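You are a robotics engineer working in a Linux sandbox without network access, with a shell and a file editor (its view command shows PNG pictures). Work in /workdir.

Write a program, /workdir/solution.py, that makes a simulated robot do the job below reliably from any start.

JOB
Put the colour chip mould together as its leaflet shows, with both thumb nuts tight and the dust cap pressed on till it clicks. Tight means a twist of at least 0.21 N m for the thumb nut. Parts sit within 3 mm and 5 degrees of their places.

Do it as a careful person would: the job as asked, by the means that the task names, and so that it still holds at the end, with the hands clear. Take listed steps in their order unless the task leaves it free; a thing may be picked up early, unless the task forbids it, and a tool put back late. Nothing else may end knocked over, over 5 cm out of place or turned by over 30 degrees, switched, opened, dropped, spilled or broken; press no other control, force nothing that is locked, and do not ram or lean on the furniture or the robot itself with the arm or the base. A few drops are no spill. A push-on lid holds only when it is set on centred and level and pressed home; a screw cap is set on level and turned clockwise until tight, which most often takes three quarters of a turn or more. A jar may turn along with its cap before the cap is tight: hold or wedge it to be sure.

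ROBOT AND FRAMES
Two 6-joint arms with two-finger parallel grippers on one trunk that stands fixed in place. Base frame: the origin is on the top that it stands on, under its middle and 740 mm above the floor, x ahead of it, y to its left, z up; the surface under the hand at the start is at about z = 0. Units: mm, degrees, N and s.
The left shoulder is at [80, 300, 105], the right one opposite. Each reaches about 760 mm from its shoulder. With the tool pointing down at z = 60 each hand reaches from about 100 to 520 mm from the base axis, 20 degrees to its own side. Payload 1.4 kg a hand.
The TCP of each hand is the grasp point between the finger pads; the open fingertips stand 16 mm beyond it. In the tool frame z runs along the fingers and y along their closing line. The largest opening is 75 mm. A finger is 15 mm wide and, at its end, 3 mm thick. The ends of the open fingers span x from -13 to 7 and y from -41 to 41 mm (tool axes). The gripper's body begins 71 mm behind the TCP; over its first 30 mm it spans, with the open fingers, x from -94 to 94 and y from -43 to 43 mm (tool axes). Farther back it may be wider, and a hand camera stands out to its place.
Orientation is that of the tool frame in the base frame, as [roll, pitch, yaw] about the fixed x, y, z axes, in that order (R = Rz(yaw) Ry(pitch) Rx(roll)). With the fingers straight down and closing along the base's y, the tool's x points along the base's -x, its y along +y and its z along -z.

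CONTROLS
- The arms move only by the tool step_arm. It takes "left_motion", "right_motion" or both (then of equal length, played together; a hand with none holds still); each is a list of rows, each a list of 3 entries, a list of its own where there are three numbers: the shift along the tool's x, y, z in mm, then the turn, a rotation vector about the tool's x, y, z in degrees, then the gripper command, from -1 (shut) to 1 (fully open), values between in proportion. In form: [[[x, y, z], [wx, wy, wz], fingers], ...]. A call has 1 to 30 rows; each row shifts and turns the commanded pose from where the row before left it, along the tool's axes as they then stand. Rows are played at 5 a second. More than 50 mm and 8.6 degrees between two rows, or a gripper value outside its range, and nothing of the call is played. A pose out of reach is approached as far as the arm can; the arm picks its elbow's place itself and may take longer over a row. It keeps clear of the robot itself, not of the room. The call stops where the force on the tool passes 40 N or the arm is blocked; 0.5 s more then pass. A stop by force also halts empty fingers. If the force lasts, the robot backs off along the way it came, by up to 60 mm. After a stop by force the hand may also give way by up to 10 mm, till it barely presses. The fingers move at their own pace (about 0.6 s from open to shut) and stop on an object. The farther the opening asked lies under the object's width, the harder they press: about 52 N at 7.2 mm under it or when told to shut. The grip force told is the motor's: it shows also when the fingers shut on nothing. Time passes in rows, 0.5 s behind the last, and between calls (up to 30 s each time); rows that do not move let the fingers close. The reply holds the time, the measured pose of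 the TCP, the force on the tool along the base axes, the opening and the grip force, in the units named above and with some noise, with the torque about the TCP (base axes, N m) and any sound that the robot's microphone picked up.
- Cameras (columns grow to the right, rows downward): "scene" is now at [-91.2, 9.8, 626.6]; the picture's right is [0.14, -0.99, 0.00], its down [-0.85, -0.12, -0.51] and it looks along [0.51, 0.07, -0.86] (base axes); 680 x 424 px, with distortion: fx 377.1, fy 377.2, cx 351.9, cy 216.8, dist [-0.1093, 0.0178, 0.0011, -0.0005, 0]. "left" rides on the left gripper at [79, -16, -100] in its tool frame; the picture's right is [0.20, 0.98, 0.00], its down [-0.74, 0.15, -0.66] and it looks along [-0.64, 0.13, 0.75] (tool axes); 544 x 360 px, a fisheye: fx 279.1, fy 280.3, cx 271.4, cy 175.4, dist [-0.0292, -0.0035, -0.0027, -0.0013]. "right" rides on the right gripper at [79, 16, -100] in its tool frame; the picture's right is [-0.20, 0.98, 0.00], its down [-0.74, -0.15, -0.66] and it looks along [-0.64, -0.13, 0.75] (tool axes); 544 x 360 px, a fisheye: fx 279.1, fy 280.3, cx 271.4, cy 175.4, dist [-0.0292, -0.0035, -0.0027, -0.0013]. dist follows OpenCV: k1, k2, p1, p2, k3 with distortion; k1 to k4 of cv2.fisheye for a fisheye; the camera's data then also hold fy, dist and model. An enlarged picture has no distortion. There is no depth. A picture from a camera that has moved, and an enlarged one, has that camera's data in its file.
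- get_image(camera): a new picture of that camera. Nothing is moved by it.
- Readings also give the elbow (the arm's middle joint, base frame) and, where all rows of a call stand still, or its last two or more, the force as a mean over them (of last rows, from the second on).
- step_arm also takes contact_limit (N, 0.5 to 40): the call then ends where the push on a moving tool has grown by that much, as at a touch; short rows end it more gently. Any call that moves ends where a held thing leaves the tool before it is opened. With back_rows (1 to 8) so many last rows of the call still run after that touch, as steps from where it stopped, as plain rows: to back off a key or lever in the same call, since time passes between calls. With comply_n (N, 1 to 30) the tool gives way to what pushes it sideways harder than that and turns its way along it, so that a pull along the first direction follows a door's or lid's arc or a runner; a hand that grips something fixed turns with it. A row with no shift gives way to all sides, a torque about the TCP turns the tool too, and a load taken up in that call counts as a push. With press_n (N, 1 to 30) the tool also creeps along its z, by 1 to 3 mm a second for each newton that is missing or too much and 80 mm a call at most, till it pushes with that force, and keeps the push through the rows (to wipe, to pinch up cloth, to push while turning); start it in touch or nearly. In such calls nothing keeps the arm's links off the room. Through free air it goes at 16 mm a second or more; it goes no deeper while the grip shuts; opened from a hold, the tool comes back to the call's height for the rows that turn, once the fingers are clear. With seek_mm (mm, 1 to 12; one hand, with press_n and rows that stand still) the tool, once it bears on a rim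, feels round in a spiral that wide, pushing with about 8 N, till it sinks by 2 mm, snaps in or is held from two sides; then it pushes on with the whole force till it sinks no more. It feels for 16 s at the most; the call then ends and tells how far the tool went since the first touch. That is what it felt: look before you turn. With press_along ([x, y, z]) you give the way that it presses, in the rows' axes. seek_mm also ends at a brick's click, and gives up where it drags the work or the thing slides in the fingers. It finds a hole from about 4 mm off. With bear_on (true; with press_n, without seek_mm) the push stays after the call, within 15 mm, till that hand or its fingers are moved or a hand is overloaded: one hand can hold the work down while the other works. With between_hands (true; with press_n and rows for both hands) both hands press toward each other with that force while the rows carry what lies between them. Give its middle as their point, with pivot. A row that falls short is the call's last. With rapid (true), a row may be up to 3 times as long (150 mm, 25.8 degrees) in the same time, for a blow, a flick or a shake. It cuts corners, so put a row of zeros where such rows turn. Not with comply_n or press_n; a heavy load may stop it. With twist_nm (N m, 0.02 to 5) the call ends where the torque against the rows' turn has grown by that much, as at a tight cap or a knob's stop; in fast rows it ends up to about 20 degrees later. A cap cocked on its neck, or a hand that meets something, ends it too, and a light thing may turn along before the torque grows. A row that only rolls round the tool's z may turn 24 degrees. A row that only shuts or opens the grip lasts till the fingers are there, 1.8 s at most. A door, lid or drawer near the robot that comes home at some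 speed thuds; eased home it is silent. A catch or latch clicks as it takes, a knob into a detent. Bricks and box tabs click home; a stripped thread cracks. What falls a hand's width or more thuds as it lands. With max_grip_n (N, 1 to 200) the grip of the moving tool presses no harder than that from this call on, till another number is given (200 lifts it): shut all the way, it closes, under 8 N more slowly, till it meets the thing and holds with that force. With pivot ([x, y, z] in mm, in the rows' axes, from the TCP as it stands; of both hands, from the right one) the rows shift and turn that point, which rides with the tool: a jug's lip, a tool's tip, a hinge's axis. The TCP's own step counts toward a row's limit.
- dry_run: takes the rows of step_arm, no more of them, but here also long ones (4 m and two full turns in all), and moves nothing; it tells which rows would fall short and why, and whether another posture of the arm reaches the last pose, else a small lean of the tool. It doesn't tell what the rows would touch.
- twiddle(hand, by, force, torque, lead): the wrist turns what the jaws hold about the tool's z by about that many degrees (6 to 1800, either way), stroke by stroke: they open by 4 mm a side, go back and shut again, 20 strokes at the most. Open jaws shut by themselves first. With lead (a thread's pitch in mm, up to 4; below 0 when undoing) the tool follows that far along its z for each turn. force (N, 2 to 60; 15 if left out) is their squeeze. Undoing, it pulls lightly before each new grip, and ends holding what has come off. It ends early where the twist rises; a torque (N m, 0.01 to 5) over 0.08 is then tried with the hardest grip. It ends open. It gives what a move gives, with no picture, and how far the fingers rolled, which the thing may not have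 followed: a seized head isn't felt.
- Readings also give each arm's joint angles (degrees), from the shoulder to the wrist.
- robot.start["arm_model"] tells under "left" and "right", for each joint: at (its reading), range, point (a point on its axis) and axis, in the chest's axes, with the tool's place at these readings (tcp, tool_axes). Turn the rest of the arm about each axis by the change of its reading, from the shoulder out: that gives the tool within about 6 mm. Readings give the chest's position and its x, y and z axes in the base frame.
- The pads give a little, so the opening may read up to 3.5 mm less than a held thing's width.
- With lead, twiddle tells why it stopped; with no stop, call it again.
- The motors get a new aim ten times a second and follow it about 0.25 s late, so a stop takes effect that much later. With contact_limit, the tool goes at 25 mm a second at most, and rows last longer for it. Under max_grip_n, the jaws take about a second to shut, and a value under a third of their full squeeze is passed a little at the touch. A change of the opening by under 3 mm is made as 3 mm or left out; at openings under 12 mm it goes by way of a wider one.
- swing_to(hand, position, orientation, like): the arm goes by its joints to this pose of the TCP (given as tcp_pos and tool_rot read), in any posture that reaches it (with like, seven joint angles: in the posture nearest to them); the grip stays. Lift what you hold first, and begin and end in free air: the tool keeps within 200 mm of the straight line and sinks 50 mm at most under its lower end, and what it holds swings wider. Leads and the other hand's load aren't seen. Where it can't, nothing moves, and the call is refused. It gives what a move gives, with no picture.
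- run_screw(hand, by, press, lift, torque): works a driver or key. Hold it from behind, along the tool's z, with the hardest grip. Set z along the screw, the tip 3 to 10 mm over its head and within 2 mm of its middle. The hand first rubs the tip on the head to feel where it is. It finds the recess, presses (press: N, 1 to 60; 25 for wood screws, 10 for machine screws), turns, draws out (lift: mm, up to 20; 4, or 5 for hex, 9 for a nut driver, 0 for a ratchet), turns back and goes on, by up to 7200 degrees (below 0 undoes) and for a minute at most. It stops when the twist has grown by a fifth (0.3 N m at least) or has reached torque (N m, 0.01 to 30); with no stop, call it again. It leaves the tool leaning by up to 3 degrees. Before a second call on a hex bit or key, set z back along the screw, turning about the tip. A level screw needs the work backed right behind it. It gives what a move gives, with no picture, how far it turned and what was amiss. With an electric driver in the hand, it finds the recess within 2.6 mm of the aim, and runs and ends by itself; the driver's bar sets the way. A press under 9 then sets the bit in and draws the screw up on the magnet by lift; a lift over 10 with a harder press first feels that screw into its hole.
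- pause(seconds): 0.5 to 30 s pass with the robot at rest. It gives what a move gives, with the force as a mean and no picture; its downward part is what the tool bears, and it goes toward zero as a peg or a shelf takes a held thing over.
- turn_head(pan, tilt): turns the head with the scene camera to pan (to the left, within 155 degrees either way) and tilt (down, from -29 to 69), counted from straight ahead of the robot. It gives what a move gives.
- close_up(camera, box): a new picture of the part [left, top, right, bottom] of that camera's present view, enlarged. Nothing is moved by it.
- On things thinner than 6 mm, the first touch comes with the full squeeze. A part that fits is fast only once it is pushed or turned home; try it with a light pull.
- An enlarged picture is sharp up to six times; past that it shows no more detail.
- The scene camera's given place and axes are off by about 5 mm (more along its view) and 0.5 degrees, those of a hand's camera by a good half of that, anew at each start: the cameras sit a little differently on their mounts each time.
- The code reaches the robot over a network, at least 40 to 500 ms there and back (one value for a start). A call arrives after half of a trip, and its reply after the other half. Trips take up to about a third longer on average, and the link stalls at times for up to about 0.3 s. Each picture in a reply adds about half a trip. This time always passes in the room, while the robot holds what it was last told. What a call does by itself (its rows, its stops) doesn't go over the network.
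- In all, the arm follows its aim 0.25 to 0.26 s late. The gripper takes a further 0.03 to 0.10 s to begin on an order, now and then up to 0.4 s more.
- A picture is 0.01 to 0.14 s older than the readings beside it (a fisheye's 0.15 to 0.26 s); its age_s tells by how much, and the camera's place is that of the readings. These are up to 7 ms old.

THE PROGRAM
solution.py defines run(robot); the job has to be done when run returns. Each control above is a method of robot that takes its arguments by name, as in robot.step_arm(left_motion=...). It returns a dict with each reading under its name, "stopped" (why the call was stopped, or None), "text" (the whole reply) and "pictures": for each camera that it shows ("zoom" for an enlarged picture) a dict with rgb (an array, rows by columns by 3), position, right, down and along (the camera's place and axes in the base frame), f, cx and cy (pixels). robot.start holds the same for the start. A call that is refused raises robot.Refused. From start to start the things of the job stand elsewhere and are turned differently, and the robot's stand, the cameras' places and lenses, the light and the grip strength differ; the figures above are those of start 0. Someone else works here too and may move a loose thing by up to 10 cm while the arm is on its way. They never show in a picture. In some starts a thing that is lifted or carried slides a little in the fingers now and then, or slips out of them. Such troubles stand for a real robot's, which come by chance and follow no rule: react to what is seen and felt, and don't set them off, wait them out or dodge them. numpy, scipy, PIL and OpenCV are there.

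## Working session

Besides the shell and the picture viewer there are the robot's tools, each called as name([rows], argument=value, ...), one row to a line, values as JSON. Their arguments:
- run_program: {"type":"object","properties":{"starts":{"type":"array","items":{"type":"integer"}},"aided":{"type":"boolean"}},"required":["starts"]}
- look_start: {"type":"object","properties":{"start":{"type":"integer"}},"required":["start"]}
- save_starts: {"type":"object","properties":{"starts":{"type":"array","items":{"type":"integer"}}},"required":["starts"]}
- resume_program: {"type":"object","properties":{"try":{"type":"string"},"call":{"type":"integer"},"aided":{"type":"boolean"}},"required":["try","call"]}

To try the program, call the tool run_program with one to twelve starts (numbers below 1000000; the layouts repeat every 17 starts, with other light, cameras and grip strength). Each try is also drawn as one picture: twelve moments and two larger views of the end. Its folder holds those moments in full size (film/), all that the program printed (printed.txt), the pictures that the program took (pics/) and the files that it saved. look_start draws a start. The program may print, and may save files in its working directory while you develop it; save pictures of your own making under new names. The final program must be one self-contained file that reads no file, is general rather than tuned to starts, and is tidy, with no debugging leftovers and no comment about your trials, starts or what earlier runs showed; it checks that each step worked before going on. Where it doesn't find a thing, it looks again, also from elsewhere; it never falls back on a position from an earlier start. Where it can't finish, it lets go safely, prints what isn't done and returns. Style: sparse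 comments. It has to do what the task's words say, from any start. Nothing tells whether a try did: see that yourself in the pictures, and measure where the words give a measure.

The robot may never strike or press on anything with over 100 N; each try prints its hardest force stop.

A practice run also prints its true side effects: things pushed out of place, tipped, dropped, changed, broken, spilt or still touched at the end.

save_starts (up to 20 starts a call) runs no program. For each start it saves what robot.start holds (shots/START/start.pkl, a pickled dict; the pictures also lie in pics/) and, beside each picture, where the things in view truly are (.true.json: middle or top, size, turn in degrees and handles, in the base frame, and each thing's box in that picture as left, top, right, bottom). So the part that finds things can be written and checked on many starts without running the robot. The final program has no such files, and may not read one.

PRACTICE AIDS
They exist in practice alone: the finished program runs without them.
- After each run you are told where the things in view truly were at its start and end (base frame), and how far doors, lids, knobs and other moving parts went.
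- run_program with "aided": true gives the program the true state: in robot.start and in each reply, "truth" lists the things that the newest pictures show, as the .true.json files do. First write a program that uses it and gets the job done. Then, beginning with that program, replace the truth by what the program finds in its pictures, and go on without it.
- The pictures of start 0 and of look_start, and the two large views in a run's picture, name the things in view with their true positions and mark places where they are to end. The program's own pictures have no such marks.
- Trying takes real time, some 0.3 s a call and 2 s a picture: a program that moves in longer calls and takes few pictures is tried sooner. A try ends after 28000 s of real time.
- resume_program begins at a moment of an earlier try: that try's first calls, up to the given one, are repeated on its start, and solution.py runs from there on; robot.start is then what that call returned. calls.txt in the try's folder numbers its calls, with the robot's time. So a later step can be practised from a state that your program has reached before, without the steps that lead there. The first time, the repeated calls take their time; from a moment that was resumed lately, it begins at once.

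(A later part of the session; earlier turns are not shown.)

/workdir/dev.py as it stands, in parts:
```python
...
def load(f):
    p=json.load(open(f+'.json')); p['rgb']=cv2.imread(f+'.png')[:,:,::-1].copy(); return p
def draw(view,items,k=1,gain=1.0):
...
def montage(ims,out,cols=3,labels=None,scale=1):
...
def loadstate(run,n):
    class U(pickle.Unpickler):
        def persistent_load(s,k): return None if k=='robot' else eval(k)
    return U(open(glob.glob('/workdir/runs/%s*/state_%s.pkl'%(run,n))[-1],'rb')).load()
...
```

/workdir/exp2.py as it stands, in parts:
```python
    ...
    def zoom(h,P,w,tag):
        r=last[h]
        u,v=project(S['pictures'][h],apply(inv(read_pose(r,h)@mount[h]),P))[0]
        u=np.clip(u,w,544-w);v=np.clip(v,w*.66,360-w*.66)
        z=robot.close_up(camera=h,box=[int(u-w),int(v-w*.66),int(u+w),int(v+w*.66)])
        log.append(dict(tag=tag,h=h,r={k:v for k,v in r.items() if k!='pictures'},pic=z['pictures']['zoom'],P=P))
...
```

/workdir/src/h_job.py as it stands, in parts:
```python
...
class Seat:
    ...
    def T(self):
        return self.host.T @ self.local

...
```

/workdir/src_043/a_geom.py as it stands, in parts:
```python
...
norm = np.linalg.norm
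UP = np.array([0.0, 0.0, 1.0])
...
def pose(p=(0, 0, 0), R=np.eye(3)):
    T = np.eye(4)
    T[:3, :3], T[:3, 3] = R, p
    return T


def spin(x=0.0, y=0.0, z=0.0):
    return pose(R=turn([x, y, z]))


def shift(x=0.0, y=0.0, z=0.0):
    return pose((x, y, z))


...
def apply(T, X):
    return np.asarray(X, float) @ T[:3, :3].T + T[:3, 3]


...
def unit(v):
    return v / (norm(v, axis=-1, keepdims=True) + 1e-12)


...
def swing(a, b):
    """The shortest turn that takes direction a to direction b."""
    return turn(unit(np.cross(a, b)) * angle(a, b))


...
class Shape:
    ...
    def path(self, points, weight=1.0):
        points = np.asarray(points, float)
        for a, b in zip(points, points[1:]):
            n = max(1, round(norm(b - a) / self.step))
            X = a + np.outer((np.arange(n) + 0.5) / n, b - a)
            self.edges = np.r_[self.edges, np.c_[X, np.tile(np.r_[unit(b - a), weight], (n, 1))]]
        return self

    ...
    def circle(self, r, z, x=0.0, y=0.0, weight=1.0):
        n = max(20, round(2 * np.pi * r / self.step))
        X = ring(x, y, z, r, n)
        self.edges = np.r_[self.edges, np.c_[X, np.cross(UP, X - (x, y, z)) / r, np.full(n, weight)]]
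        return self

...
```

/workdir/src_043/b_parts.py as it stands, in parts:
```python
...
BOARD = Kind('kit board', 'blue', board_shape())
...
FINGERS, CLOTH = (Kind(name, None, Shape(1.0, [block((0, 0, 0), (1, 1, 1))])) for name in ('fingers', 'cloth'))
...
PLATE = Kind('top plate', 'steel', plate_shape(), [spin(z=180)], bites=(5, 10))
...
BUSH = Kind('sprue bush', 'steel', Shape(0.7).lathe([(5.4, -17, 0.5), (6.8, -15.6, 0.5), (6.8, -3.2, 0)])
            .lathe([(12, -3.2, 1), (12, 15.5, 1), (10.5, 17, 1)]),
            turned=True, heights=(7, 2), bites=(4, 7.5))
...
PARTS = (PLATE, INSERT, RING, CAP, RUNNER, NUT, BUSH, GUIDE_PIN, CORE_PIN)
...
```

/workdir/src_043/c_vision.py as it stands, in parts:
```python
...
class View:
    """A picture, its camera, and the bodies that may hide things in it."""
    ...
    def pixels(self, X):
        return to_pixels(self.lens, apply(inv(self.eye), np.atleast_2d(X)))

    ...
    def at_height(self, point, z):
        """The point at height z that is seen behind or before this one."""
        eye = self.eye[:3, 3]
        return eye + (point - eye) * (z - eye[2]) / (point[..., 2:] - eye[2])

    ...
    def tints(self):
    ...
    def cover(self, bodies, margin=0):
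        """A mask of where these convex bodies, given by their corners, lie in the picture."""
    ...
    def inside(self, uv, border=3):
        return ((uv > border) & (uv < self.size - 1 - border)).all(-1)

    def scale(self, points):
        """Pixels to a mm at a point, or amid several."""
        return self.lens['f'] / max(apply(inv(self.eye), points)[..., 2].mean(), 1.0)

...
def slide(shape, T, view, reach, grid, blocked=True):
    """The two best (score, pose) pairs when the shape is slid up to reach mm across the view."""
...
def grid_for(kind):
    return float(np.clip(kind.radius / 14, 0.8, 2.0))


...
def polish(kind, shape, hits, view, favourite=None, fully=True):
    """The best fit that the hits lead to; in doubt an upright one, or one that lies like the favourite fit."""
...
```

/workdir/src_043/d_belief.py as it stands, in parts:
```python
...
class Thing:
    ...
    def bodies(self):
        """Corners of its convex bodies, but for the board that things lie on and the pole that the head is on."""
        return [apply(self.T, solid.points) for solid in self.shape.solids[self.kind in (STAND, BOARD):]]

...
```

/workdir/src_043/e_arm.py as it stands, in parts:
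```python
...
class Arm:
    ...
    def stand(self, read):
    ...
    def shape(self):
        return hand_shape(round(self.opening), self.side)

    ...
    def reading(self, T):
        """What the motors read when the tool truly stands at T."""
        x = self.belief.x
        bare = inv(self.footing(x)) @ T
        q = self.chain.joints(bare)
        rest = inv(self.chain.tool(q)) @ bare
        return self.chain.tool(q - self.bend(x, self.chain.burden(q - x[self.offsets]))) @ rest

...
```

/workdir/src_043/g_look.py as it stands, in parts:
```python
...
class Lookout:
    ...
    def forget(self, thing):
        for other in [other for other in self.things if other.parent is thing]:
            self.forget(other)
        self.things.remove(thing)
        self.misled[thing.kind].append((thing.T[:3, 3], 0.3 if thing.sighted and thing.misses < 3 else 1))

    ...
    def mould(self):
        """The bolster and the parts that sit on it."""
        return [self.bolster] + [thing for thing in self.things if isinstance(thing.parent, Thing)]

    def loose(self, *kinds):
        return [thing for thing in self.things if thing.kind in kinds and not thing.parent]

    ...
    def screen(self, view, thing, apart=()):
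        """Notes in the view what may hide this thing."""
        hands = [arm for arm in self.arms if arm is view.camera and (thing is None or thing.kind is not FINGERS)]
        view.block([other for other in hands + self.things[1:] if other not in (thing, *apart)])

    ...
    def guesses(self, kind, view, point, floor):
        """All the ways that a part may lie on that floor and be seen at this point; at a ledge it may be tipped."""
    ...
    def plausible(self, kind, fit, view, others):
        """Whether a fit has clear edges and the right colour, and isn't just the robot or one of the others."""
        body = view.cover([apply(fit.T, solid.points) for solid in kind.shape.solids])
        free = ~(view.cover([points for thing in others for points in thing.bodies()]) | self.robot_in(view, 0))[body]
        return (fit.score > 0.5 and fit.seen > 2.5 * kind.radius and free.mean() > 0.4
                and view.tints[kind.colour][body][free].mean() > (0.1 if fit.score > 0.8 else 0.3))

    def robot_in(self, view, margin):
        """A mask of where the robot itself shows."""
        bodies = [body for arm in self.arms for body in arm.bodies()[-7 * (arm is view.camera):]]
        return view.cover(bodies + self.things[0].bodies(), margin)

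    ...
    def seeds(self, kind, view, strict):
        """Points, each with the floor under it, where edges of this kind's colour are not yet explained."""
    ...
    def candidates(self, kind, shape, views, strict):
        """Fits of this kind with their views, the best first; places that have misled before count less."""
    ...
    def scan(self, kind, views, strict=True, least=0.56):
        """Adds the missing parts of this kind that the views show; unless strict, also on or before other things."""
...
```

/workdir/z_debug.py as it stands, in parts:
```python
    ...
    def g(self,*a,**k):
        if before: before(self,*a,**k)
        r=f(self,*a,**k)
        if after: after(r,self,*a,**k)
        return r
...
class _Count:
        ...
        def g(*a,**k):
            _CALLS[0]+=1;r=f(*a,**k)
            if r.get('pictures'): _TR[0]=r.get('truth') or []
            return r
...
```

```bash
cd /workdir; f=runs/043_start207/log.txt; n=$(grep -n "STATE setting in the sprue" $f | head -1 | cut -d: -f1); tail -n +$n $f | grep -v "  go \|bolster score" | cut -c1-175 | sed -n '76,125p' | grep -v "polish sprue bush 0.6"; cat dev.py | head -80; sed -n '1500,1530p' runs/043_start207/calls.txt | cut -c1-150
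```

```text
 3726   o572 polish sprue bush 0.80 [  26.  -196.8   18.5] axis [-2.1  3.4 -9.2] TRUE [ 411 -203   20] t90 y157.0
 3728   o575 polish sprue bush 0.80 [  26.  -196.8   18.5] axis [-2.1  3.4 -9.2] TRUE [ 411 -203   20] t90 y157.0
 3750   o578 polish sprue bush 0.71 [ 354.4 -140.6   32.1] axis [ 3.9 -0.   9.2] TRUE [ 411 -203   20] t90 y157.0
 3753   o581 polish sprue bush 0.71 [ 335.4 -131.6   40.1] axis [ 3.9 -0.   9.2] TRUE [ 411 -203   20] t90 y157.0
 3753   o582 polish sprue bush 0.80 [ 376.  -145.4   24.9] axis [2.3 0.2 9.7] TRUE [ 411 -203   20] t90 y157.0
 3765   o584 polish sprue bush 0.73 [ 309.6 -227.3   26.8] axis [-5.7  7.   4.2] TRUE [ 411 -203   20] t90 y157.0
 3766   o587 polish sprue bush 0.73 [ 249.9 -302.3   26.1] axis [-1.9 -0.5  9.8] TRUE [ 411 -203   20] t90 y157.0
 3808   o590 polish sprue bush 0.87 [ 516.  -223.7   13.8] axis [2.6 5.2 8.1] TRUE [ 411 -203   20] t90 y157.0
 3844   o594 polish sprue bush 0.71 [354.7 338.4  17. ] axis [-0.  -2.6  9.7] TRUE [ 411 -203   20] t90 y157.0
 3856   o596 polish sprue bush 0.73 [ 157.5 -386.9   18.5] axis [-0.7 -0.8  9.9] TRUE [ 411 -203   20] t90 y157.0
 3856   o597 sprue bush score 0.73 seen 154 sur 0 d [-0.1  5.2  1.8] [0.1 0.1 0. ] at [ 157.5 -384.6   19.3] TRUE [ 411 -203   20] t90 y157.0
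 3860 plan sprue bush right cost 32.9 from [ 154.7 -390.    36.1] z [ 2.4  2.7 -9.3] to [125.5 134.7  77.8] z [-1.2  0.6 -9.9] seat 0 [36, 36]
 3871 plan sprue bush right cost 30.8 from [ 154.7 -390.    36.1] z [ 2.4  2.7 -9.3] to [125.3 134.2  77.8] z [-1.   1.2 -9.9] seat 0 [36, 36]
 3875   grip right 49.0 -> 48.8 0.0
 3876   o598 kit board score 0.93 seen 64 sur 1 d [-0.1 -6.1 -0.9] [-0.1  0.  -0.1] at [304.   14.2  -0.9] 
 3876   o599 sprue bush score 0.37 seen 74 sur 19 d [18.6  3.9  2.7] [-0.6  1.7  0.1] at [ 176.1 -383.1   20.3] TRUE [ 411 -203   20] t90 y157.0
 3876   o600 polish sprue bush 0.37 [ 176.1 -383.1   20.3] axis [-0.4 -0.7 10. ] TRUE [ 411 -203   20] t90 y157.0
 3876 TROUBLE the sprue bush is not where it was call 1871 in ['install', 'approach', 'inspect']
 3877   grip right 58.8 -> 58.9 0.1
 3917   o601 sprue bush score 0.85 seen 134 sur 1 d [ 5.6 -2.3 -6.6] [-0.   0.  -0.4] at [ 400.6 -200.2   13.4] TRUE [ 411 -203   20] t90 y157.0
 3917 scan sprue bush 22 [[396.0, -198.0, 20.0]]
 3917 plan sprue bush right cost 60.5 from [ 392.3 -205.7   28.5] z [ -0.  -0. -10.] to [ 250.9 -100.    28.5] z [  0.   0. -10.] seat None [36, 36]
 3928   grip right 49.0 -> 48.8 0.1
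 3929   o602 sprue bush score 0.79 seen 165 sur 2 d [ 4.9 -1.2 -2.1] [ 0.  -0.1  0.4] at [ 400.4 -199.5   17.9] TRUE [ 411 -203   20] t90 y157.0
 3930   o603 polish sprue bush 0.79 [ 400.4 -199.5   17.9] axis [-4.  -9.2 -0. ] TRUE [ 411 -203   20] t90 y157.0
 3930   o604 sprue bush score 0.79 seen 165 sur 1 d [ 0.7  1.  -2.1] [0.  0.1 0. ] at [ 400.4 -199.5   17.9] TRUE [ 411 -203   20] t90 y157.0
 3930 plan sprue bush right cost 59.7 from [ 396.8 -207.5   28.4] z [  0.   0. -10.] to [251.  -99.9  28.5] z [  0.   0. -10.] seat None [36, 36]
 3931   grip right 36 -> 35.9 0.0
 3934   o605 sprue bush score 0.78 seen 169 sur 2 d [ 0.8 -0.9 -1.2] [-0.1  0.1 -0.5] at [ 400.8 -201.1   18.7] TRUE [ 411 -203   20] t90 y157.0
 3938   grip right 0 -> 23.0 53.4
 3942   o606 sprue bush score 0.92 seen 124 sur 1 d [ 0.1 -0.3 -1.1] [-0.2  0.1 -0.2] at [ 401.9 -202.8   61.7] TRUE [ 413 -205   63] t90 y157.0
 3942   held [-7.8 -0.1  8.4] axis [57.3  0.2 -0.4]
 3950   o607 sprue bush score 0.88 seen 125 sur 0 d [ 0.5 -0.4 -0.7] [-0.  -0.   0.1] at [ 259.1 -105.7   49.4] TRUE [ 271 -109   49] t90 y61.0
 3950   held [-7.8 -0.1  8.4] axis [57.3  0.1 -0.4]
import os
os.environ['OMP_NUM_THREADS']=os.environ['OPENBLAS_NUM_THREADS']='1'
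import glob,pickle,json,sys,os
for _f in sorted(glob.glob('/workdir/src/*.py')): exec(compile(open(_f).read(),_f,'exec'),globals())
np.set_printoptions(suppress=True,linewidth=170,precision=2)
def load(f):
    p=json.load(open(f+'.json')); p['rgb']=cv2.imread(f+'.png')[:,:,::-1].copy(); return p
def draw(view,items,k=1,gain=1.0):
    im=np.clip(view.rgb*gain,0,255).astype(np.uint8)
    if k!=1: im=cv2.resize(im,None,fx=k,fy=k,interpolation=cv2.INTER_CUBIC)
    for it in items:
        shape,T=it[:2]; col=it[2] if len(it)>2 else (0,255,0)
        rows=view.outline(shape,T)
        if len(rows):
            for u,v in (view.pixels(apply(T,rows[:,:3]))+.5)*k-.5: im[int(round(v)),int(round(u))]=col
    return im
def montage(ims,out,cols=3,labels=None,scale=1):
    h=max(i.shape[0] for i in ims);w=max(i.shape[1] for i in ims)
    W=np.zeros((h*((len(ims)+cols-1)//cols),w*min(cols,len(ims)),3),np.uint8)
    for n,i in enumerate(ims):
        i=np.ascontiguousarray(i).astype(np.uint8)
        if labels: cv2.putText(i,str(labels[n]),(4,16),0,.5/min(scale,1)**.5,(255,255,0),1)
        W[(n//cols)*h:(n//cols)*h+i.shape[0],(n%cols)*w:(n%cols)*w+i.shape[1]]=i
    if scale!=1: W=cv2.resize(W,None,fx=scale,fy=scale,interpolation=cv2.INTER_AREA)
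    cv2.imwrite(out,W[:,:,::-1])
def rpose(r,h): return pose(r[h+'_tcp_pos'],Rotation.from_euler('xyz',r[h+'_tool_rot'],degrees=True).as_matrix())
class Fixed:
    def __init__(s,T): s.T=T;s.belief=Belief();s.lens_slots=[]
    def eye(s,x,lens): return s.T
def view_of(pic,eye=None): return View(pic,Fixed(camera_pose(pic) if eye is None else eye))
class FakeRobot:
    def __init__(s,n): s.start=pickle.load(open('/workdir/shots/%d/start.pkl'%n,'rb'))
KINDS={k.name:k for k in(RUNNER,INSERT,CORE_PIN,GUIDE_PIN,PLATE,NUT,BUSH,RING,CAP)}
def survey_log(n):
    return pickle.load(open(glob.glob('/workdir/runs/00[678]_start%d/log.pkl'%n)[0],'rb'))
def truth_of(n):
    D=survey_log(n); out=[]
    for th in [D['start']['truth']]+[e['r'].get('truth',[]) for e in D['log'] if 'r' in e]:
        for t in th:
            if 'centre' in t and not any(o['name']==t['name'] and norm(np.subtract(o['centre'],t['centre']))<4 for o in out): out.append(t)
    return out
def truth_job(n):
    J=Job(FakeRobot(n)); th=truth_of(n)
    by=[t for t in th if t['name']=='top plate'][0]['centre'][1]+20
    J.board=J.add(BOARD,shift(315,by),0,0);J.add(LEAFLET,shift(497,by,2),0,0)
    for t in th:
        if 'yaw' not in t: continue
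        T=pose(t['centre'],turn([0,0,t['yaw']]))
        if t['name']=='mould bolster': J.bolster=J.add(BOLSTER,raised(T,-12),1,1)
        elif t['name'] in KINDS: J.add(KINDS[t['name']],T@spin(y=t['tilt'] if KINDS[t['name']].turned else 0),3,5)
    return J
def loadstate(run,n):
    class U(pickle.Unpickler):
        def persistent_load(s,k): return None if k=='robot' else eval(k)
    return U(open(glob.glob('/workdir/runs/%s*/state_%s.pkl'%(run,n))[-1],'rb')).load()
import re
def pic_of(run,n):
    d=sorted(glob.glob('/workdir/runs/%s*'%run))[-1];c=d+'/thumbs.pkl'
    th=lambda f:cv2.resize(cv2.imread(f),(40,40),interpolation=cv2.INTER_AREA)[3:].astype(np.int16)
    if not os.path.exists(c): pickle.dump({f[:-4]:th(f) for f in glob.glob(d+'/pics/*zoom.png')},open(c,'wb'))
    T=pickle.load(open(c,'rb'));o=th(d+'/o%03d.jpg'%n)
    return min(T,key=lambda f:np.abs(T[f]-o).mean())
def state_before(run,n):
    d=sorted(glob.glob('/workdir/runs/%s*'%run))[-1];s=None
    for l in open(d+'/log.txt'):
        if 'STATE' in l: s=l.split()[-1]
        if ' o%d '%n in l: break
    return loadstate(run,s or min(int(re.findall(r'state_(\d+)',f)[0]) for f in glob.glob(d+'/state_*')))
def replay(run,n,J=None):
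    J=J or state_before(run,n);pic=load(pic_of(run,n))
    if pic['rgb'].shape[0]!=pic['rgb'].shape[1]: return J,View(pic,J.head)
    C=camera_pose(pic)
    def fitness(arm):
        T=C@inv(arm.seat);q=arm.chain.joints(T);return norm(twist_to(arm.chain.tool(q),T))+1e3*(arm.chain.slack(q)<-5)
    arm=min(J.arms,key=fitness);arm.stand(C@inv(arm.seat));return J,View(pic,arm)
def fresh(J):
    J.things[0].shape=STAND.shape;J.planner.spurned=[];J.misled=defaultdict(list);J.attempt=None;J.use=lambda a:None
    return J
_ASK=[0]
def _can(s,legs,*poses):
1500 2133.5 s dry_run
1501 2133.7 s dry_run
1502 2137.5 s step_arm
1503 2138.8 s step_arm
1504 2138.9 s close_up
1505 2141.1 s step_arm
1506 2142.9 s step_arm
1507 2143.1 s dry_run
1508 2144.7 s step_arm
1509 2148.4 s step_arm
1510 2150.0 s step_arm
1511 2151.2 s turn_head
1512 2151.3 s get_image
1513 2151.5 s close_up
1514 2151.8 s close_up
1515 2152.0 s close_up
1516 2152.3 s close_up
1517 2152.5 s close_up
1518 2152.7 s close_up
1519 2153.7 s close_up
1520 2153.9 s close_up
1521 2154.2 s close_up
1522 2154.4 s close_up
1523 2154.7 s close_up
1524 2154.9 s close_up
1525 2155.1 s close_up
1526 2155.4 s close_up
1527 2155.6 s close_up
1528 2155.8 s close_up
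1529 2156.1 s close_up
1530 2156.3 s close_up
```

```bash
cd /workdir; ls runs/043_start207/pics | grep -n "scene" | tail -12; ls runs/043_start207/pics | wc -l; sed -n '80,140p' dev.py; ls runs/043_start207/state*
```

```text
11:016_scene.json
12:016_scene.png
69:046_scene.json
70:046_scene.png
239:1574_scene.json
240:1574_scene.png
311:1647_scene.json
312:1647_scene.png
391:1767_scene.json
392:1767_scene.png
487:1944_scene.json
488:1944_scene.png
820
def _can(s,legs,*poses):
    _ASK[0]+=1;return True
def offline(): Arm.can=_can
def route(J,p,seats=None):
    import time
    seats=seats or [s for s in J.seats if s.kind is p.kind and not s.part]
    t=time.time();_ASK[0]=0;m=J.plan(p,seats)
    print(p.kind.name,p.T[:3,3],p.T[:3,2],'%.1fs'%(time.time()-t),'asked',_ASK[0])
    if m:
        T=p.T@m.take;G=m.goal@m.leave
        print('   ',m.arm.name,'cost %.1f own %.1f'%(m.cost,J.planner.own_cost(m.arm,T)),T[:3,3].round(),'z',T[:3,2],'x',T[:3,0],m.arm.joints(T).round(),'->',G[:3,3].round(),G[:3,2],m.goal[:3,2],m.seat,m.opening)
    return m
runs/043_start207/state_1116.pkl
runs/043_start207/state_126.pkl
runs/043_start207/state_1427.pkl
runs/043_start207/state_1475.pkl
runs/043_start207/state_1491.pkl
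runs/043_start207/state_2005.pkl
runs/043_start207/state_2050.pkl
runs/043_start207/state_2131.pkl
runs/043_start207/state_2146.pkl
runs/043_start207/state_229.pkl
runs/043_start207/state_315.pkl
runs/043_start207/state_369.pkl
runs/043_start207/state_43.pkl
runs/043_start207/state_485.pkl
runs/043_start207/state_523.pkl
runs/043_start207/state_564.pkl
runs/043_start207/state_567.pkl
runs/043_start207/state_607.pkl
runs/043_start207/state_61.pkl
runs/043_start207/state_655.pkl
runs/043_start207/state_728.pkl
runs/043_start207/state_82.pkl
```

```bash
cd /workdir; cat > t29.py <<'E'
from dev import *
J=loadstate('043_start207',1491)
b=J.loose(BUSH)[0];J.forget(b)
d='runs/043_start207/pics/'
fs=sorted(glob.glob(d+'*zoom.png'))
num=lambda f:int(os.path.basename(f).split('_')[0])
vs=[(num(f),View(load(f[:-4]),J.head)) for f in fs if 1574<num(f)<1605 and load(f[:-4])['rgb'].shape[0]!=load(f[:-4])['rgb'].shape[1]]
P=np.array([[400.4,-199.5,18]])
print([(n,v.pixels(P)[0].round().tolist()) for n,v in vs if v.inside(v.pixels(P)).all()])
ims=[];lab=[]
for n,v in vs:
    if v.inside(v.pixels(P)).all():
        J.screen(v,None)
        s=J.seeds(BUSH,v,True)
        im=draw(v,[]).copy()
        for p,l in s: cv2.circle(im,tuple(int(a) for a in v.pixels(p)[0]),6,(255,0,0),2)
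        ims.append(im);lab.append(n)
        print(n,[p.round().tolist() for p,l in s])
montage(ims,'v/a.png',2,lab,0.8)
views=[v for n,v in vs[6:]]
for fit,v in J.candidates(BUSH,BUSH.shape,views,True): print(fit.T[:3,3],fit.T[:3,2],fit.score,fit.seen)
E
python3 t29.py
```

```text
[(1578, [231.0, 179.0]), (1596, [306.0, 201.0]), (1597, [364.0, 346.0]), (1598, [42.0, 166.0])]
1578 [[393.0, -211.0, 15.0], [434.0, -292.0, 15.0], [477.0, -193.0, 10.0], [283.0, -304.0, 10.0], [382.0, -327.0, 10.0], [244.0, -318.0, 10.0], [394.0, -372.0, 10.0], [394.0, -407.0, 10.0]]
1596 [[393.0, -210.0, 15.0], [434.0, -291.0, 15.0], [477.0, -192.0, 10.0], [382.0, -327.0, 10.0], [385.0, -336.0, 10.0], [307.0, -308.0, 10.0], [332.0, -302.0, 10.0]]
1597 [[393.0, -209.0, 15.0], [434.0, -291.0, 15.0], [478.0, -193.0, 10.0], [384.0, -296.0, 15.0]]
1598 [[393.0, -211.0, 15.0], [397.0, -195.0, 15.0], [432.0, -291.0, 15.0], [475.0, -194.0, 10.0], [285.0, -304.0, 10.0], [381.0, -326.0, 10.0], [386.0, -338.0, 10.0], [395.0, -373.0, 10.0], [392.0, -408.0, 10.0]]
[ 399.12 -199.62   15.57] [-0.39 -0.92 -0.01] 0.8118973782486497 138.2361784429215
[ 451.13 -172.5    10.21] [ 0.74 -0.    0.68] 0.6158148957965986 128.99355728239865
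[120.14 213.24  81.12] [ 0.28  0.39 -0.88] 0.5094585519070111 144.5305759713075
```

View /workdir/v/a.png

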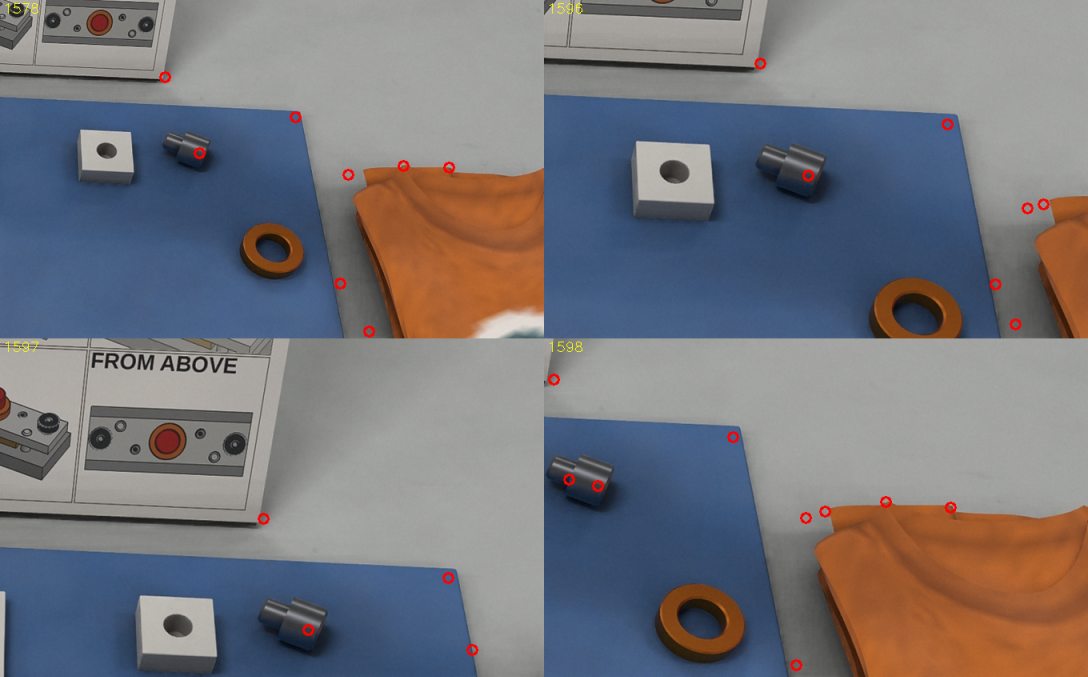

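```bash
cd /workdir; cat >> t29.py <<'E'
for arm in J.arms:
    aside = np.clip(J.board.T[1, 3] + 200 * arm.side, -300, 300)
    heading = spin(z=np.degrees(np.arcsin(aside / 330)))
    arm.stand(arm.reading(shift(60, 300 * arm.side) @ heading @ shift(330, 0, 190) @ spin(y=160)))
print('parked')
for fit,v in J.candidates(BUSH,BUSH.shape,views,True):
    body = v.cover([apply(fit.T, solid.points) for solid in BUSH.shape.solids])
    others = J.loose(*PARTS[1:]) + J.mould()+J.loose(BOARD, PLATE, CLOTH)
    print(fit.T[:3,3],fit.T[:3,2],fit.score,fit.seen,J.plausible(BUSH,fit,v,others),J.robot_in(v,0)[body].mean(),[(o.kind.name,v.cover(o.bodies())[body].mean()) for o in others if v.cover(o.bodies())[body].any()],v.tints['steel'][body].mean())
J.scan(BUSH,views);print([p.T[:3,3] for p in J.loose(BUSH)])
E
python3 t29.py | tail -6; grep -n "scan sprue" runs/043_start207/log.txt
```

```text
parked
[ 399.12 -199.62   15.57] [-0.39 -0.92 -0.01] 0.8118973782486497 138.2361784429215 True 0.0 [] 0.9982242516489092
[ 451.13 -172.5    10.21] [ 0.74 -0.    0.68] 0.6158148957965986 128.99355728239865 True 0.0 [] 0.9589932126696833
[404.84 392.46  13.88] [ 0.96  0.29 -0.  ] 0.6207623312878336 87.25000566335001 False 0.0 [('cloth', np.float64(0.6394960143995886))] 0.038570326562098224
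[445.98 159.7   37.2 ] [-0.73  0.   -0.68] 0.514979242771692 171.36497618609926 True 0.0 [] 0.9593841252986461
[array([ 395.73, -198.71,   19.96])]
19:  204 scan sprue bush 22 [[369.0, -257.0, 25.0]]
1338: 3276 scan sprue bush 23 []
1356: 3403 scan sprue bush 22 []
1386: 3618 scan sprue bush 23 []
1440: 3917 scan sprue bush 22 [[396.0, -198.0, 20.0]]
```

```bash
cd /workdir; cat > t30.py <<'E'
from dev import *
J=loadstate('043_start207',1491)
b=J.loose(BUSH)[0];J.forget(b)
for arm in J.arms:
    aside = np.clip(J.board.T[1, 3] + 200 * arm.side, -300, 300)
    heading = spin(z=np.degrees(np.arcsin(aside / 330)))
    arm.stand(arm.reading(shift(60, 300 * arm.side) @ heading @ shift(330, 0, 190) @ spin(y=160)))
d='runs/043_start207/pics/'
fs=glob.glob(d+'*zoom.png')
num=lambda f:int(os.path.basename(f).split('_')[0])
fs.sort(key=num)
import dev
pol=dev.polish
def pp(kind,shape,hits,view,favourite=None,fully=True):
    f=pol(kind,shape,hits,view,favourite,fully)
    if norm(f.T[:3,3]-(400,-200,18))<30 or fully: print('   ',fully,f.T[:3,3],f.T[:3,2],'%.2f %.0f %.0f'%(f.score,f.seen,f.seen*(f.score-.3)))
    return f
dev.polish=pp
for s,n in((1574,23),(1647,22),(1767,23),(1944,22)):
    views=[View(load(f[:-4]),J.head) for f in fs if s+6<num(f)<=s+6+n]
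    print(s,len(views),{v.rgb.shape for v in views})
    J.scan(BUSH,views);print([p.T[:3,3] for p in J.loose(BUSH)])
    for p in J.loose(BUSH): J.things.remove(p)
E
python3 t30.py
```

```text
1574 23 {(423, 680, 3)}
    False [ 382.59 -198.21   22.88] [-0.06  0.02  1.  ] 0.47 191 32
    False [ 379.01 -201.2    24.84] [0.05 0.04 1.  ] 0.34 201 8
    False [ 380.49 -204.34   25.32] [-0.07  0.07  1.  ] 0.51 17 4
    True [445.98 159.7   37.2 ] [-0.73  0.   -0.68] 0.51 171 37
    True [ 399.12 -199.62   15.57] [-0.39 -0.92 -0.01] 0.81 138 71
    True [ 451.13 -172.5    10.21] [ 0.74 -0.    0.68] 0.62 129 41
    True [404.84 392.46  13.88] [ 0.96  0.29 -0.  ] 0.62 87 28
[array([ 395.73, -198.71,   19.96])]
1647 22 {(423, 680, 3)}
    False [ 383.73 -204.99   23.6 ] [-0.23  0.35  0.91] 0.36 193 12
    False [ 382.85 -200.96   26.02] [-0.36  0.23  0.9 ] 0.38 191 14
    True [445.48 165.35  37.97] [-0.74  0.01 -0.68] 0.54 171 41
    True [ 450.57 -174.61   10.92] [ 0.74 -0.    0.68] 0.66 131 48
    True [340.43 352.65  14.14] [-0.21 -0.78 -0.59] 0.49 163 30
    True [106.44  51.97  10.15] [-0.99 -0.02 -0.15] 0.63 74 24
[array([ 447.81, -167.49,   14.39])]
1767 23 {(423, 680, 3)}
    False [ 378.58 -196.68   22.33] [ 0.03 -0.01  1.  ] 0.38 189 16
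    False [ 390.05 -197.21   20.79] [ 0.31  0.95 -0.07] 0.40 157 16
    True [-6.66 36.61 -5.73] [0.   1.   0.05] 0.48 175 32
    True [443.92 132.77  39.54] [-0.73  0.   -0.68] 0.51 171 36
    True [105.33  51.53  13.63] [-0.99 -0.   -0.15] 0.63 76 26
    True [465.53 -75.53  15.23] [-0.74  0.   -0.68] 0.49 163 31
[]
1944 22 {(423, 680, 3)}
    False [ 379.93 -199.18   25.02] [-0.    0.04  1.  ] 0.38 200 16
    False [ 390.69 -196.88   17.3 ] [ 0.35  0.93 -0.02] 0.44 155 21
    True [442.65 105.25  41.15] [-0.73  0.   -0.68] 0.57 171 46
    True [  23.64 -356.61    8.77] [-0.99 -0.01 -0.17] 0.42 162 19
    True [105.2   53.14  14.29] [-0.99 -0.02 -0.15] 0.63 76 25
    True [112.24 202.93  84.49] [ 0.32  0.31 -0.89] 0.54 143 35
[]
```

```bash
cd /workdir; cat > t31.py <<'E'
exec(open('t30.py').read().split('import dev')[0])
TR=pose([399.1,-199.6,15.6],swing(UP,unit(np.array([-.39,-.92,0]))))
for s,n in((1574,23),(1647,22),(1767,23),(1944,22)):
    views=[View(load(f[:-4]),J.head) for f in fs if s+6<num(f)<=s+6+n]
    for v in views:
        J.screen(v,None)
        for p,l in J.seeds(BUSH,v,True):
            if norm(p-TR[:3,3])<25 and np.abs(v.pixels(p)/v.size-.5).max()<.3:
                G=J.guesses(BUSH,v,p,l)
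                hits=[(sc,pose(v.at_height(T[:3,3],g[2,3]),T[:3,:3])) for g in G for sc,T in slide(BUSH.shape,g,v,.75*BUSH.radius+4,grid_for(BUSH),False)]
                hits.sort(key=lambda h:-h[0])
                print(s,p,l,'scale %.2f'%v.scale(p))
                for sc,T in hits[:7]:
                    f=polish(BUSH,BUSH.shape,[T],v,fully=False)
                    print('    %.2f'%sc,T[:3,3],T[:3,2],'-> %.2f'%f.score,f.T[:3,3],f.T[:3,2])
E
python3 t31.py | head -60
```

```text
1574 [ 393.12 -209.79   15.  ] 8.0 scale 2.32
    4.97 [ 379.84 -205.62   25.69] [0.   0.42 0.91] -> 0.40 [ 381.12 -205.26   23.88] [-0.03  0.43  0.9 ]
    4.77 [ 382.62 -211.75   22.52] [-0.51  0.64  0.57] -> 0.32 [ 382.19 -210.27   22.43] [-0.54  0.55  0.64]
    4.77 [ 377.96 -200.43   25.69] [0.42 0.   0.91] -> 0.35 [ 377.71 -201.06   25.45] [ 0.46 -0.06  0.88]
    4.67 [ 387.54 -203.31   27.84] [-0.   -0.42 -0.91] -> 0.37 [ 387.73 -203.53   26.27] [ 0.01 -0.41 -0.91]
    4.65 [ 396.7 -198.6   20. ] [-0.31 -0.95  0.  ] -> 0.81 [ 399.12 -199.62   15.57] [-0.39 -0.92 -0.01]
    4.61 [ 382.81 -202.18   25.69] [-0.3   0.3   0.91] -> 0.38 [ 384.81 -202.79   25.48] [-0.35  0.36  0.87]
    4.60 [ 387.55 -203.3    27.84] [-0.3  -0.3  -0.91] -> 0.32 [ 388.72 -203.41   26.46] [-0.27 -0.32 -0.91]
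1647 [ 392.96 -210.99   15.  ] 8.0 scale 2.32
    5.18 [ 382.67 -203.37   25.69] [-0.3   0.3   0.91] -> 0.35 [ 385.92 -205.46   22.59] [-0.3   0.35  0.89]
    5.02 [ 379.62 -205.54   25.69] [0.   0.42 0.91] -> 0.36 [ 382.32 -206.     22.22] [-0.01  0.43  0.9 ]
    4.78 [ 377.76 -200.35   25.69] [0.42 0.   0.91] -> 0.32 [ 376.13 -200.74   27.02] [ 0.45 -0.05  0.89]
    4.68 [ 386.57 -202.2    26.72] [-0.82  0.   -0.57] -> 0.31 [ 386.09 -201.71   28.74] [-0.77  0.04 -0.64]
    4.67 [ 387.33 -203.24   27.84] [-0.   -0.42 -0.91] -> 0.35 [ 389.3  -204.27   24.31] [ 0.   -0.41 -0.91]
    4.64 [ 387.33 -203.24   27.84] [-0.3  -0.3  -0.91] -> 0.36 [ 389.32 -203.91   25.59] [-0.24 -0.36 -0.9 ]
    4.60 [ 395.26 -206.09   20.  ] [-0.95  0.31  0.  ] -> 0.37 [ 397.08 -208.32   18.28] [-0.92  0.37 -0.11]
1767 [ 392.94 -210.56   15.  ] 8.0 scale 2.32
    4.93 [ 382.65 -202.95   25.69] [-0.3   0.3   0.91] -> 0.34 [ 383.68 -203.14   25.3 ] [-0.36  0.31  0.88]
    4.89 [ 377.74 -199.93   25.69] [0.42 0.   0.91] -> 0.35 [ 377.69 -199.73   26.09] [ 0.49 -0.02  0.87]
    4.82 [ 378.02 -204.96   25.69] [0.   0.42 0.91] -> 0.39 [ 381.39 -205.64   23.12] [-0.05  0.44  0.89]
    4.79 [ 386.61 -203.04   26.72] [-0.82  0.   -0.57] -> 0.34 [ 387.6  -203.03   27.09] [-0.77  0.04 -0.64]
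    4.66 [ 389.92 -196.21   20.  ] [0.31 0.95 0.  ] -> 0.49 [ 389.27 -196.11   19.89] [0.38 0.93 0.02]
    4.61 [ 396.48 -198.12   20.  ] [-0.31 -0.95  0.  ] -> 0.85 [ 399.14 -199.92   15.4 ] [-0.4  -0.92  0.  ]
    4.61 [ 385.36 -207.79   22.52] [-0.74  0.36  0.57] -> 0.33 [ 384.37 -207.4    23.85] [-0.73  0.34  0.59]
1944 [ 395.13 -208.47   15.  ] 8.0 scale 2.30
    5.10 [ 380.21 -205.38   25.69] [0.   0.42 0.91] -> 0.37 [ 382.52 -206.86   21.87] [0.02 0.47 0.88]
    5.09 [ 395.99 -206.01   20.  ] [-0.95  0.31  0.  ] -> 0.34 [ 397.12 -206.98   18.44] [-0.95  0.3  -0.08]
    4.85 [ 378.4  -200.13   25.69] [0.42 0.   0.91] -> 0.35 [ 380.54 -201.36   22.5 ] [ 0.47 -0.05  0.88]
    4.85 [ 386.42 -202.99   27.84] [-0.   -0.42 -0.91] -> 0.31 [ 388.32 -204.12   25.54] [ 0.01 -0.43 -0.9 ]
    4.82 [ 383.33 -203.21   25.69] [-0.3   0.3   0.91] -> 0.34 [ 384.02 -204.13   25.55] [-0.35  0.37  0.86]
    4.77 [ 389.06 -194.97   20.  ] [0.31 0.95 0.  ] -> 0.51 [ 394.18 -197.82   13.08] [ 0.35  0.94 -0.01]
    4.75 [ 395.71 -198.25   20.  ] [-0.31 -0.95  0.  ] -> 0.82 [ 399.38 -199.75   14.85] [-0.39 -0.92  0.01]
1944 [ 397.4  -195.69   15.  ] 8.0 scale 2.29
    5.09 [ 388.52 -194.88   20.  ] [0.31 0.95 0.  ] -> 0.46 [ 391.57 -197.03   16.19] [ 0.36  0.93 -0.02]
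    4.95 [ 395.46 -205.88   20.  ] [-0.95  0.31  0.  ] -> 0.34 [ 396.68 -206.79   18.33] [-0.95  0.3  -0.06]
    4.78 [ 382.83 -202.98   25.69] [-0.3   0.3   0.91] -> 0.37 [ 385.51 -203.07   24.12] [-0.4   0.28  0.87]
    4.78 [ 377.88 -199.99   25.69] [0.42 0.   0.91] -> 0.37 [ 379.69 -201.15   23.37] [ 0.45 -0.07  0.89]
    4.77 [ 379.7  -205.2    25.69] [0.   0.42 0.91] -> 0.37 [ 382.72 -206.86   21.67] [0.01 0.47 0.88]
    4.75 [ 395.17 -198.14   20.  ] [-0.31 -0.95  0.  ] -> 0.82 [ 399.32 -199.72   14.92] [-0.39 -0.92  0.01]
    4.71 [ 385.17 -203.09   26.72] [-0.82  0.   -0.57] -> 0.29 [ 385.69 -202.4    26.22] [-0.85  0.05 -0.52]
```

```bash
cd /workdir; cat tscan.py; echo ------; cat tsurvey.py
```

```text
from dev import *
import time
_c=Lookout.candidates;VERB=os.environ.get('V','')
def _cand(s,k,*a):
    r=_c(s,k,*a)
    if VERB and VERB in k.name+' all': print('  ',k.name,['%s %.2f/%.0f'%(f.T[:3,3].round().astype(int),f.score,f.evidence) for f,v in r[:k.count+3]])
    return r
Lookout.candidates=_cand
def offline(n):
    D=survey_log(n); R=FakeRobot(0); R.start=D['start']; J=Job(R)
    pics=[e['pic'] for e in D['log'] if e['tag'] in('scene','tile')]
    th=truth_of(n); by=[t for t in th if t['name']=='top plate'][0]['centre'][1]+20
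    for arm in J.arms:
        h=np.degrees(np.arcsin(np.clip(by+200*arm.side,-300,300)/330))
        arm.stand(shift(60,300*arm.side)@spin(z=h)@shift(330,0,190)@spin(y=160))
    t0=time.time()
    first=View(D['start']['pictures']['scene'],J.head); J.locate_board(first); b0=J.board.T[:2,3]
    scene=View(pics[0],J.head)
    J.locate_board(scene); ok=J.observe(J.board,scene,0.45)
    L=J.add(LEAFLET,J.board.T@shift(182,0,2),(8,25,0),(0,0,3)); ok2=J.observe(L,scene,0.45)
    J.locate_cloths(scene)
    views=[View(p,J.head) for p in pics[1:]]
    J.locate_bolster(views)
    for k in PARTS: J.scan(k,views)
    out='%d t%.0f board0 %s board %s %s leaf %s %s |'%(n,time.time()-t0,np.round(b0-(315,by)),np.round(J.board.T[:2,3]-(315,by)),ok,np.round(L.T[:2,3]-(497,by)),ok2)
    worst=0
    tb=[t for t in th if 'bolster' in t['name']][0]; off=J.bolster.T[:3,3]-(np.array(tb['centre'])-(0,0,12)); J.off=off
    for t in th:
        k=KINDS.get(t['name'],BOLSTER if 'bolster' in t['name'] else None)
        if not k: continue
        c=np.array(t['centre'])-(0,0,12*(k is BOLSTER))+off
        P=min((p for p in J.things if p.kind is k),key=lambda p:norm(p.T[:3,3]-c),default=None)
        if P is None or norm(P.T[:3,3]-c)>18: out+=' MISS %s %s'%(k.name,c.round()); continue
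        tilt=angle(P.T[:3,2],UP); tt=t['tilt']
        if len(k.alike)==48: tilt=min(tilt,180-tilt); tt=min(tt,180-tt)
        worst=max(worst,norm(P.T[:3,3]-c))
        if abs(tilt-tt)>10: out+=' tilt %s %d/%d'%(k.name,tilt,tt)
        elif k is INSERT and abs((np.degrees(np.arctan2(P.T[1,0],P.T[0,0]))-t['yaw']+180)%360-180)>10: out+=' yaw insert'
    print(out,'n',len(J.things),'worst %.0f'%worst,flush=True)
    ims=[]
    for v in [scene]+views[::-1]:
        v.eye=J.head.eye(J.belief.x,v.lens); v.block([])
        im=draw(v,[(p.shape,p.T,(0,255,0) if p.kind in PARTS else (255,0,255)) for p in J.things[1:] if p.kind is not CLOTH])
        m=v.cover([s.points for p in J.things if p.kind is CLOTH for s in p.shape.solids]+[b for a in J.arms for b in a.bodies()]+[s.points for s in STAND.shape.solids[2:]])
        im[m]=im[m]*.6+(0,90,0); ims.append(im)
    montage(ims[1:],'v/s%d.png'%n,3,scale=.85); montage(ims[:1],'v/w%d.png'%n,1)
    return J,views
if __name__=='__main__':
    for n in sys.argv[1:]: offline(int(n))
------
from dev import *
import time
VERB=os.environ.get('V','')
_c=Lookout.candidates
def _cand(s,k,*a):
    r=_c(s,k,*a)
    if VERB and VERB in k.name+' all': print('  ',k.name,['%s %.2f/%.0f'%(f.T[:3,3].round().astype(int),f.score,f.evidence) for f,v in r[:k.count+3]])
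    return r
Lookout.candidates=_cand
def check(run):
    d=glob.glob('runs/'+run)[0];n=min(int(re.findall(r'state_(\d+)',f)[0]) for f in glob.glob(d+'/state_*'))
    J=fresh(loadstate(run,n));L=int(run.split('start')[1])%17
    fs=[f[:-4] for f in sorted(glob.glob(d+'/pics/*zoom.png')) if int(os.path.basename(f)[:3])<=n+2]
    views=[View(load(f),J.head) for f in fs][6:]
    J.things=[t for t in J.things if t.kind not in PARTS[1:]];t0=time.time()
    for k in PARTS[1:]: J.scan(k,views)
    try: th=truth_of(L)
    except IndexError: print(run,[(p.kind.name,p.T[:3,3].round()) for p in J.loose(GUIDE_PIN)]);return
    tb=[t for t in th if 'bolster' in t['name']][0]; off=J.bolster.T[:3,3]-(np.array(tb['centre'])-(0,0,12));out='%s L%d %d views %.0fs'%(run,L,len(views),time.time()-t0)
    for t in th:
        k=KINDS.get(t['name'])
        if not k: continue
        c=np.array(t['centre'])+off
        P=min((p for p in J.things if p.kind is k),key=lambda p:norm(p.T[:3,3]-c),default=None)
        if P is None or norm(P.T[:3,3]-c)>18: out+=' MISS %s %s'%(k.name,c.round()); continue
        tilt=angle(P.T[:3,2],UP); tt=t['tilt']
        if len(k.alike)==48: tilt=min(tilt,180-tilt); tt=min(tt,180-tt)
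        if abs(tilt-tt)>10: out+=' tilt %s %d/%d'%(k.name,tilt,tt)
    print(out,flush=True)
for r in sys.argv[1:]: check(r)
```

```bash
cd /workdir; R=$(cd runs; ls -d 040_* 041_* 043_*); (python3 tsurvey.py $(echo "$R" | head -12) > v/base1.txt 2>&1 &) ; python3 tsurvey.py $(echo "$R" | tail -12) > v/base2.txt 2>&1; sleep 20; cat v/base1.txt v/base2.txt | cut -c1-200
```

```text
Still running in the background as job /tmp/bash_jobs.1000/98d379b071db (pid 6211).
```

```bash
cd /workdir; cat /tmp/bash_jobs.1000/98d379b071db/rc 2>/dev/null; pgrep -af tsurvey; cat v/base1.txt v/base2.txt | cut -c1-200
```

```text
040_start171 L1 24 views 96s
040_start173 L3 20 views 59s MISS guide pin [454. 168.  29.] tilt core pin 32/54
040_start174 L4 25 views 76s MISS core pin [475. 310.  15.]
040_start177 L7 18 views 65s
040_start180 L10 25 views 101s
040_start182 L12 21 views 54s MISS guide pin [433. 287.  29.]
040_start184 L14 25 views 59s MISS core pin [483. 111.   5.]
040_start186 L16 21 views 60s
041_start171 L1 28 views 120s
041_start193 L6 24 views 88s MISS thumb nut [ 187. -418.   17.] MISS thumb nut [ 174. -367.   17.]
041_start195 L8 28 views 93s
041_start196 L9 22 views 67s
041_start198 L11 20 views 51s
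043_start200 L13 28 views 94s
043_start202 L15 24 views 109s MISS guide pin [480.  81.  21.] MISS top plate [ 398. -107.   23.] MISS thumb nut [455. -73.  17.]
043_start205 L1 25 views 84s
043_start207 L3 22 views 70s
043_start211 L7 22 views 51s
```

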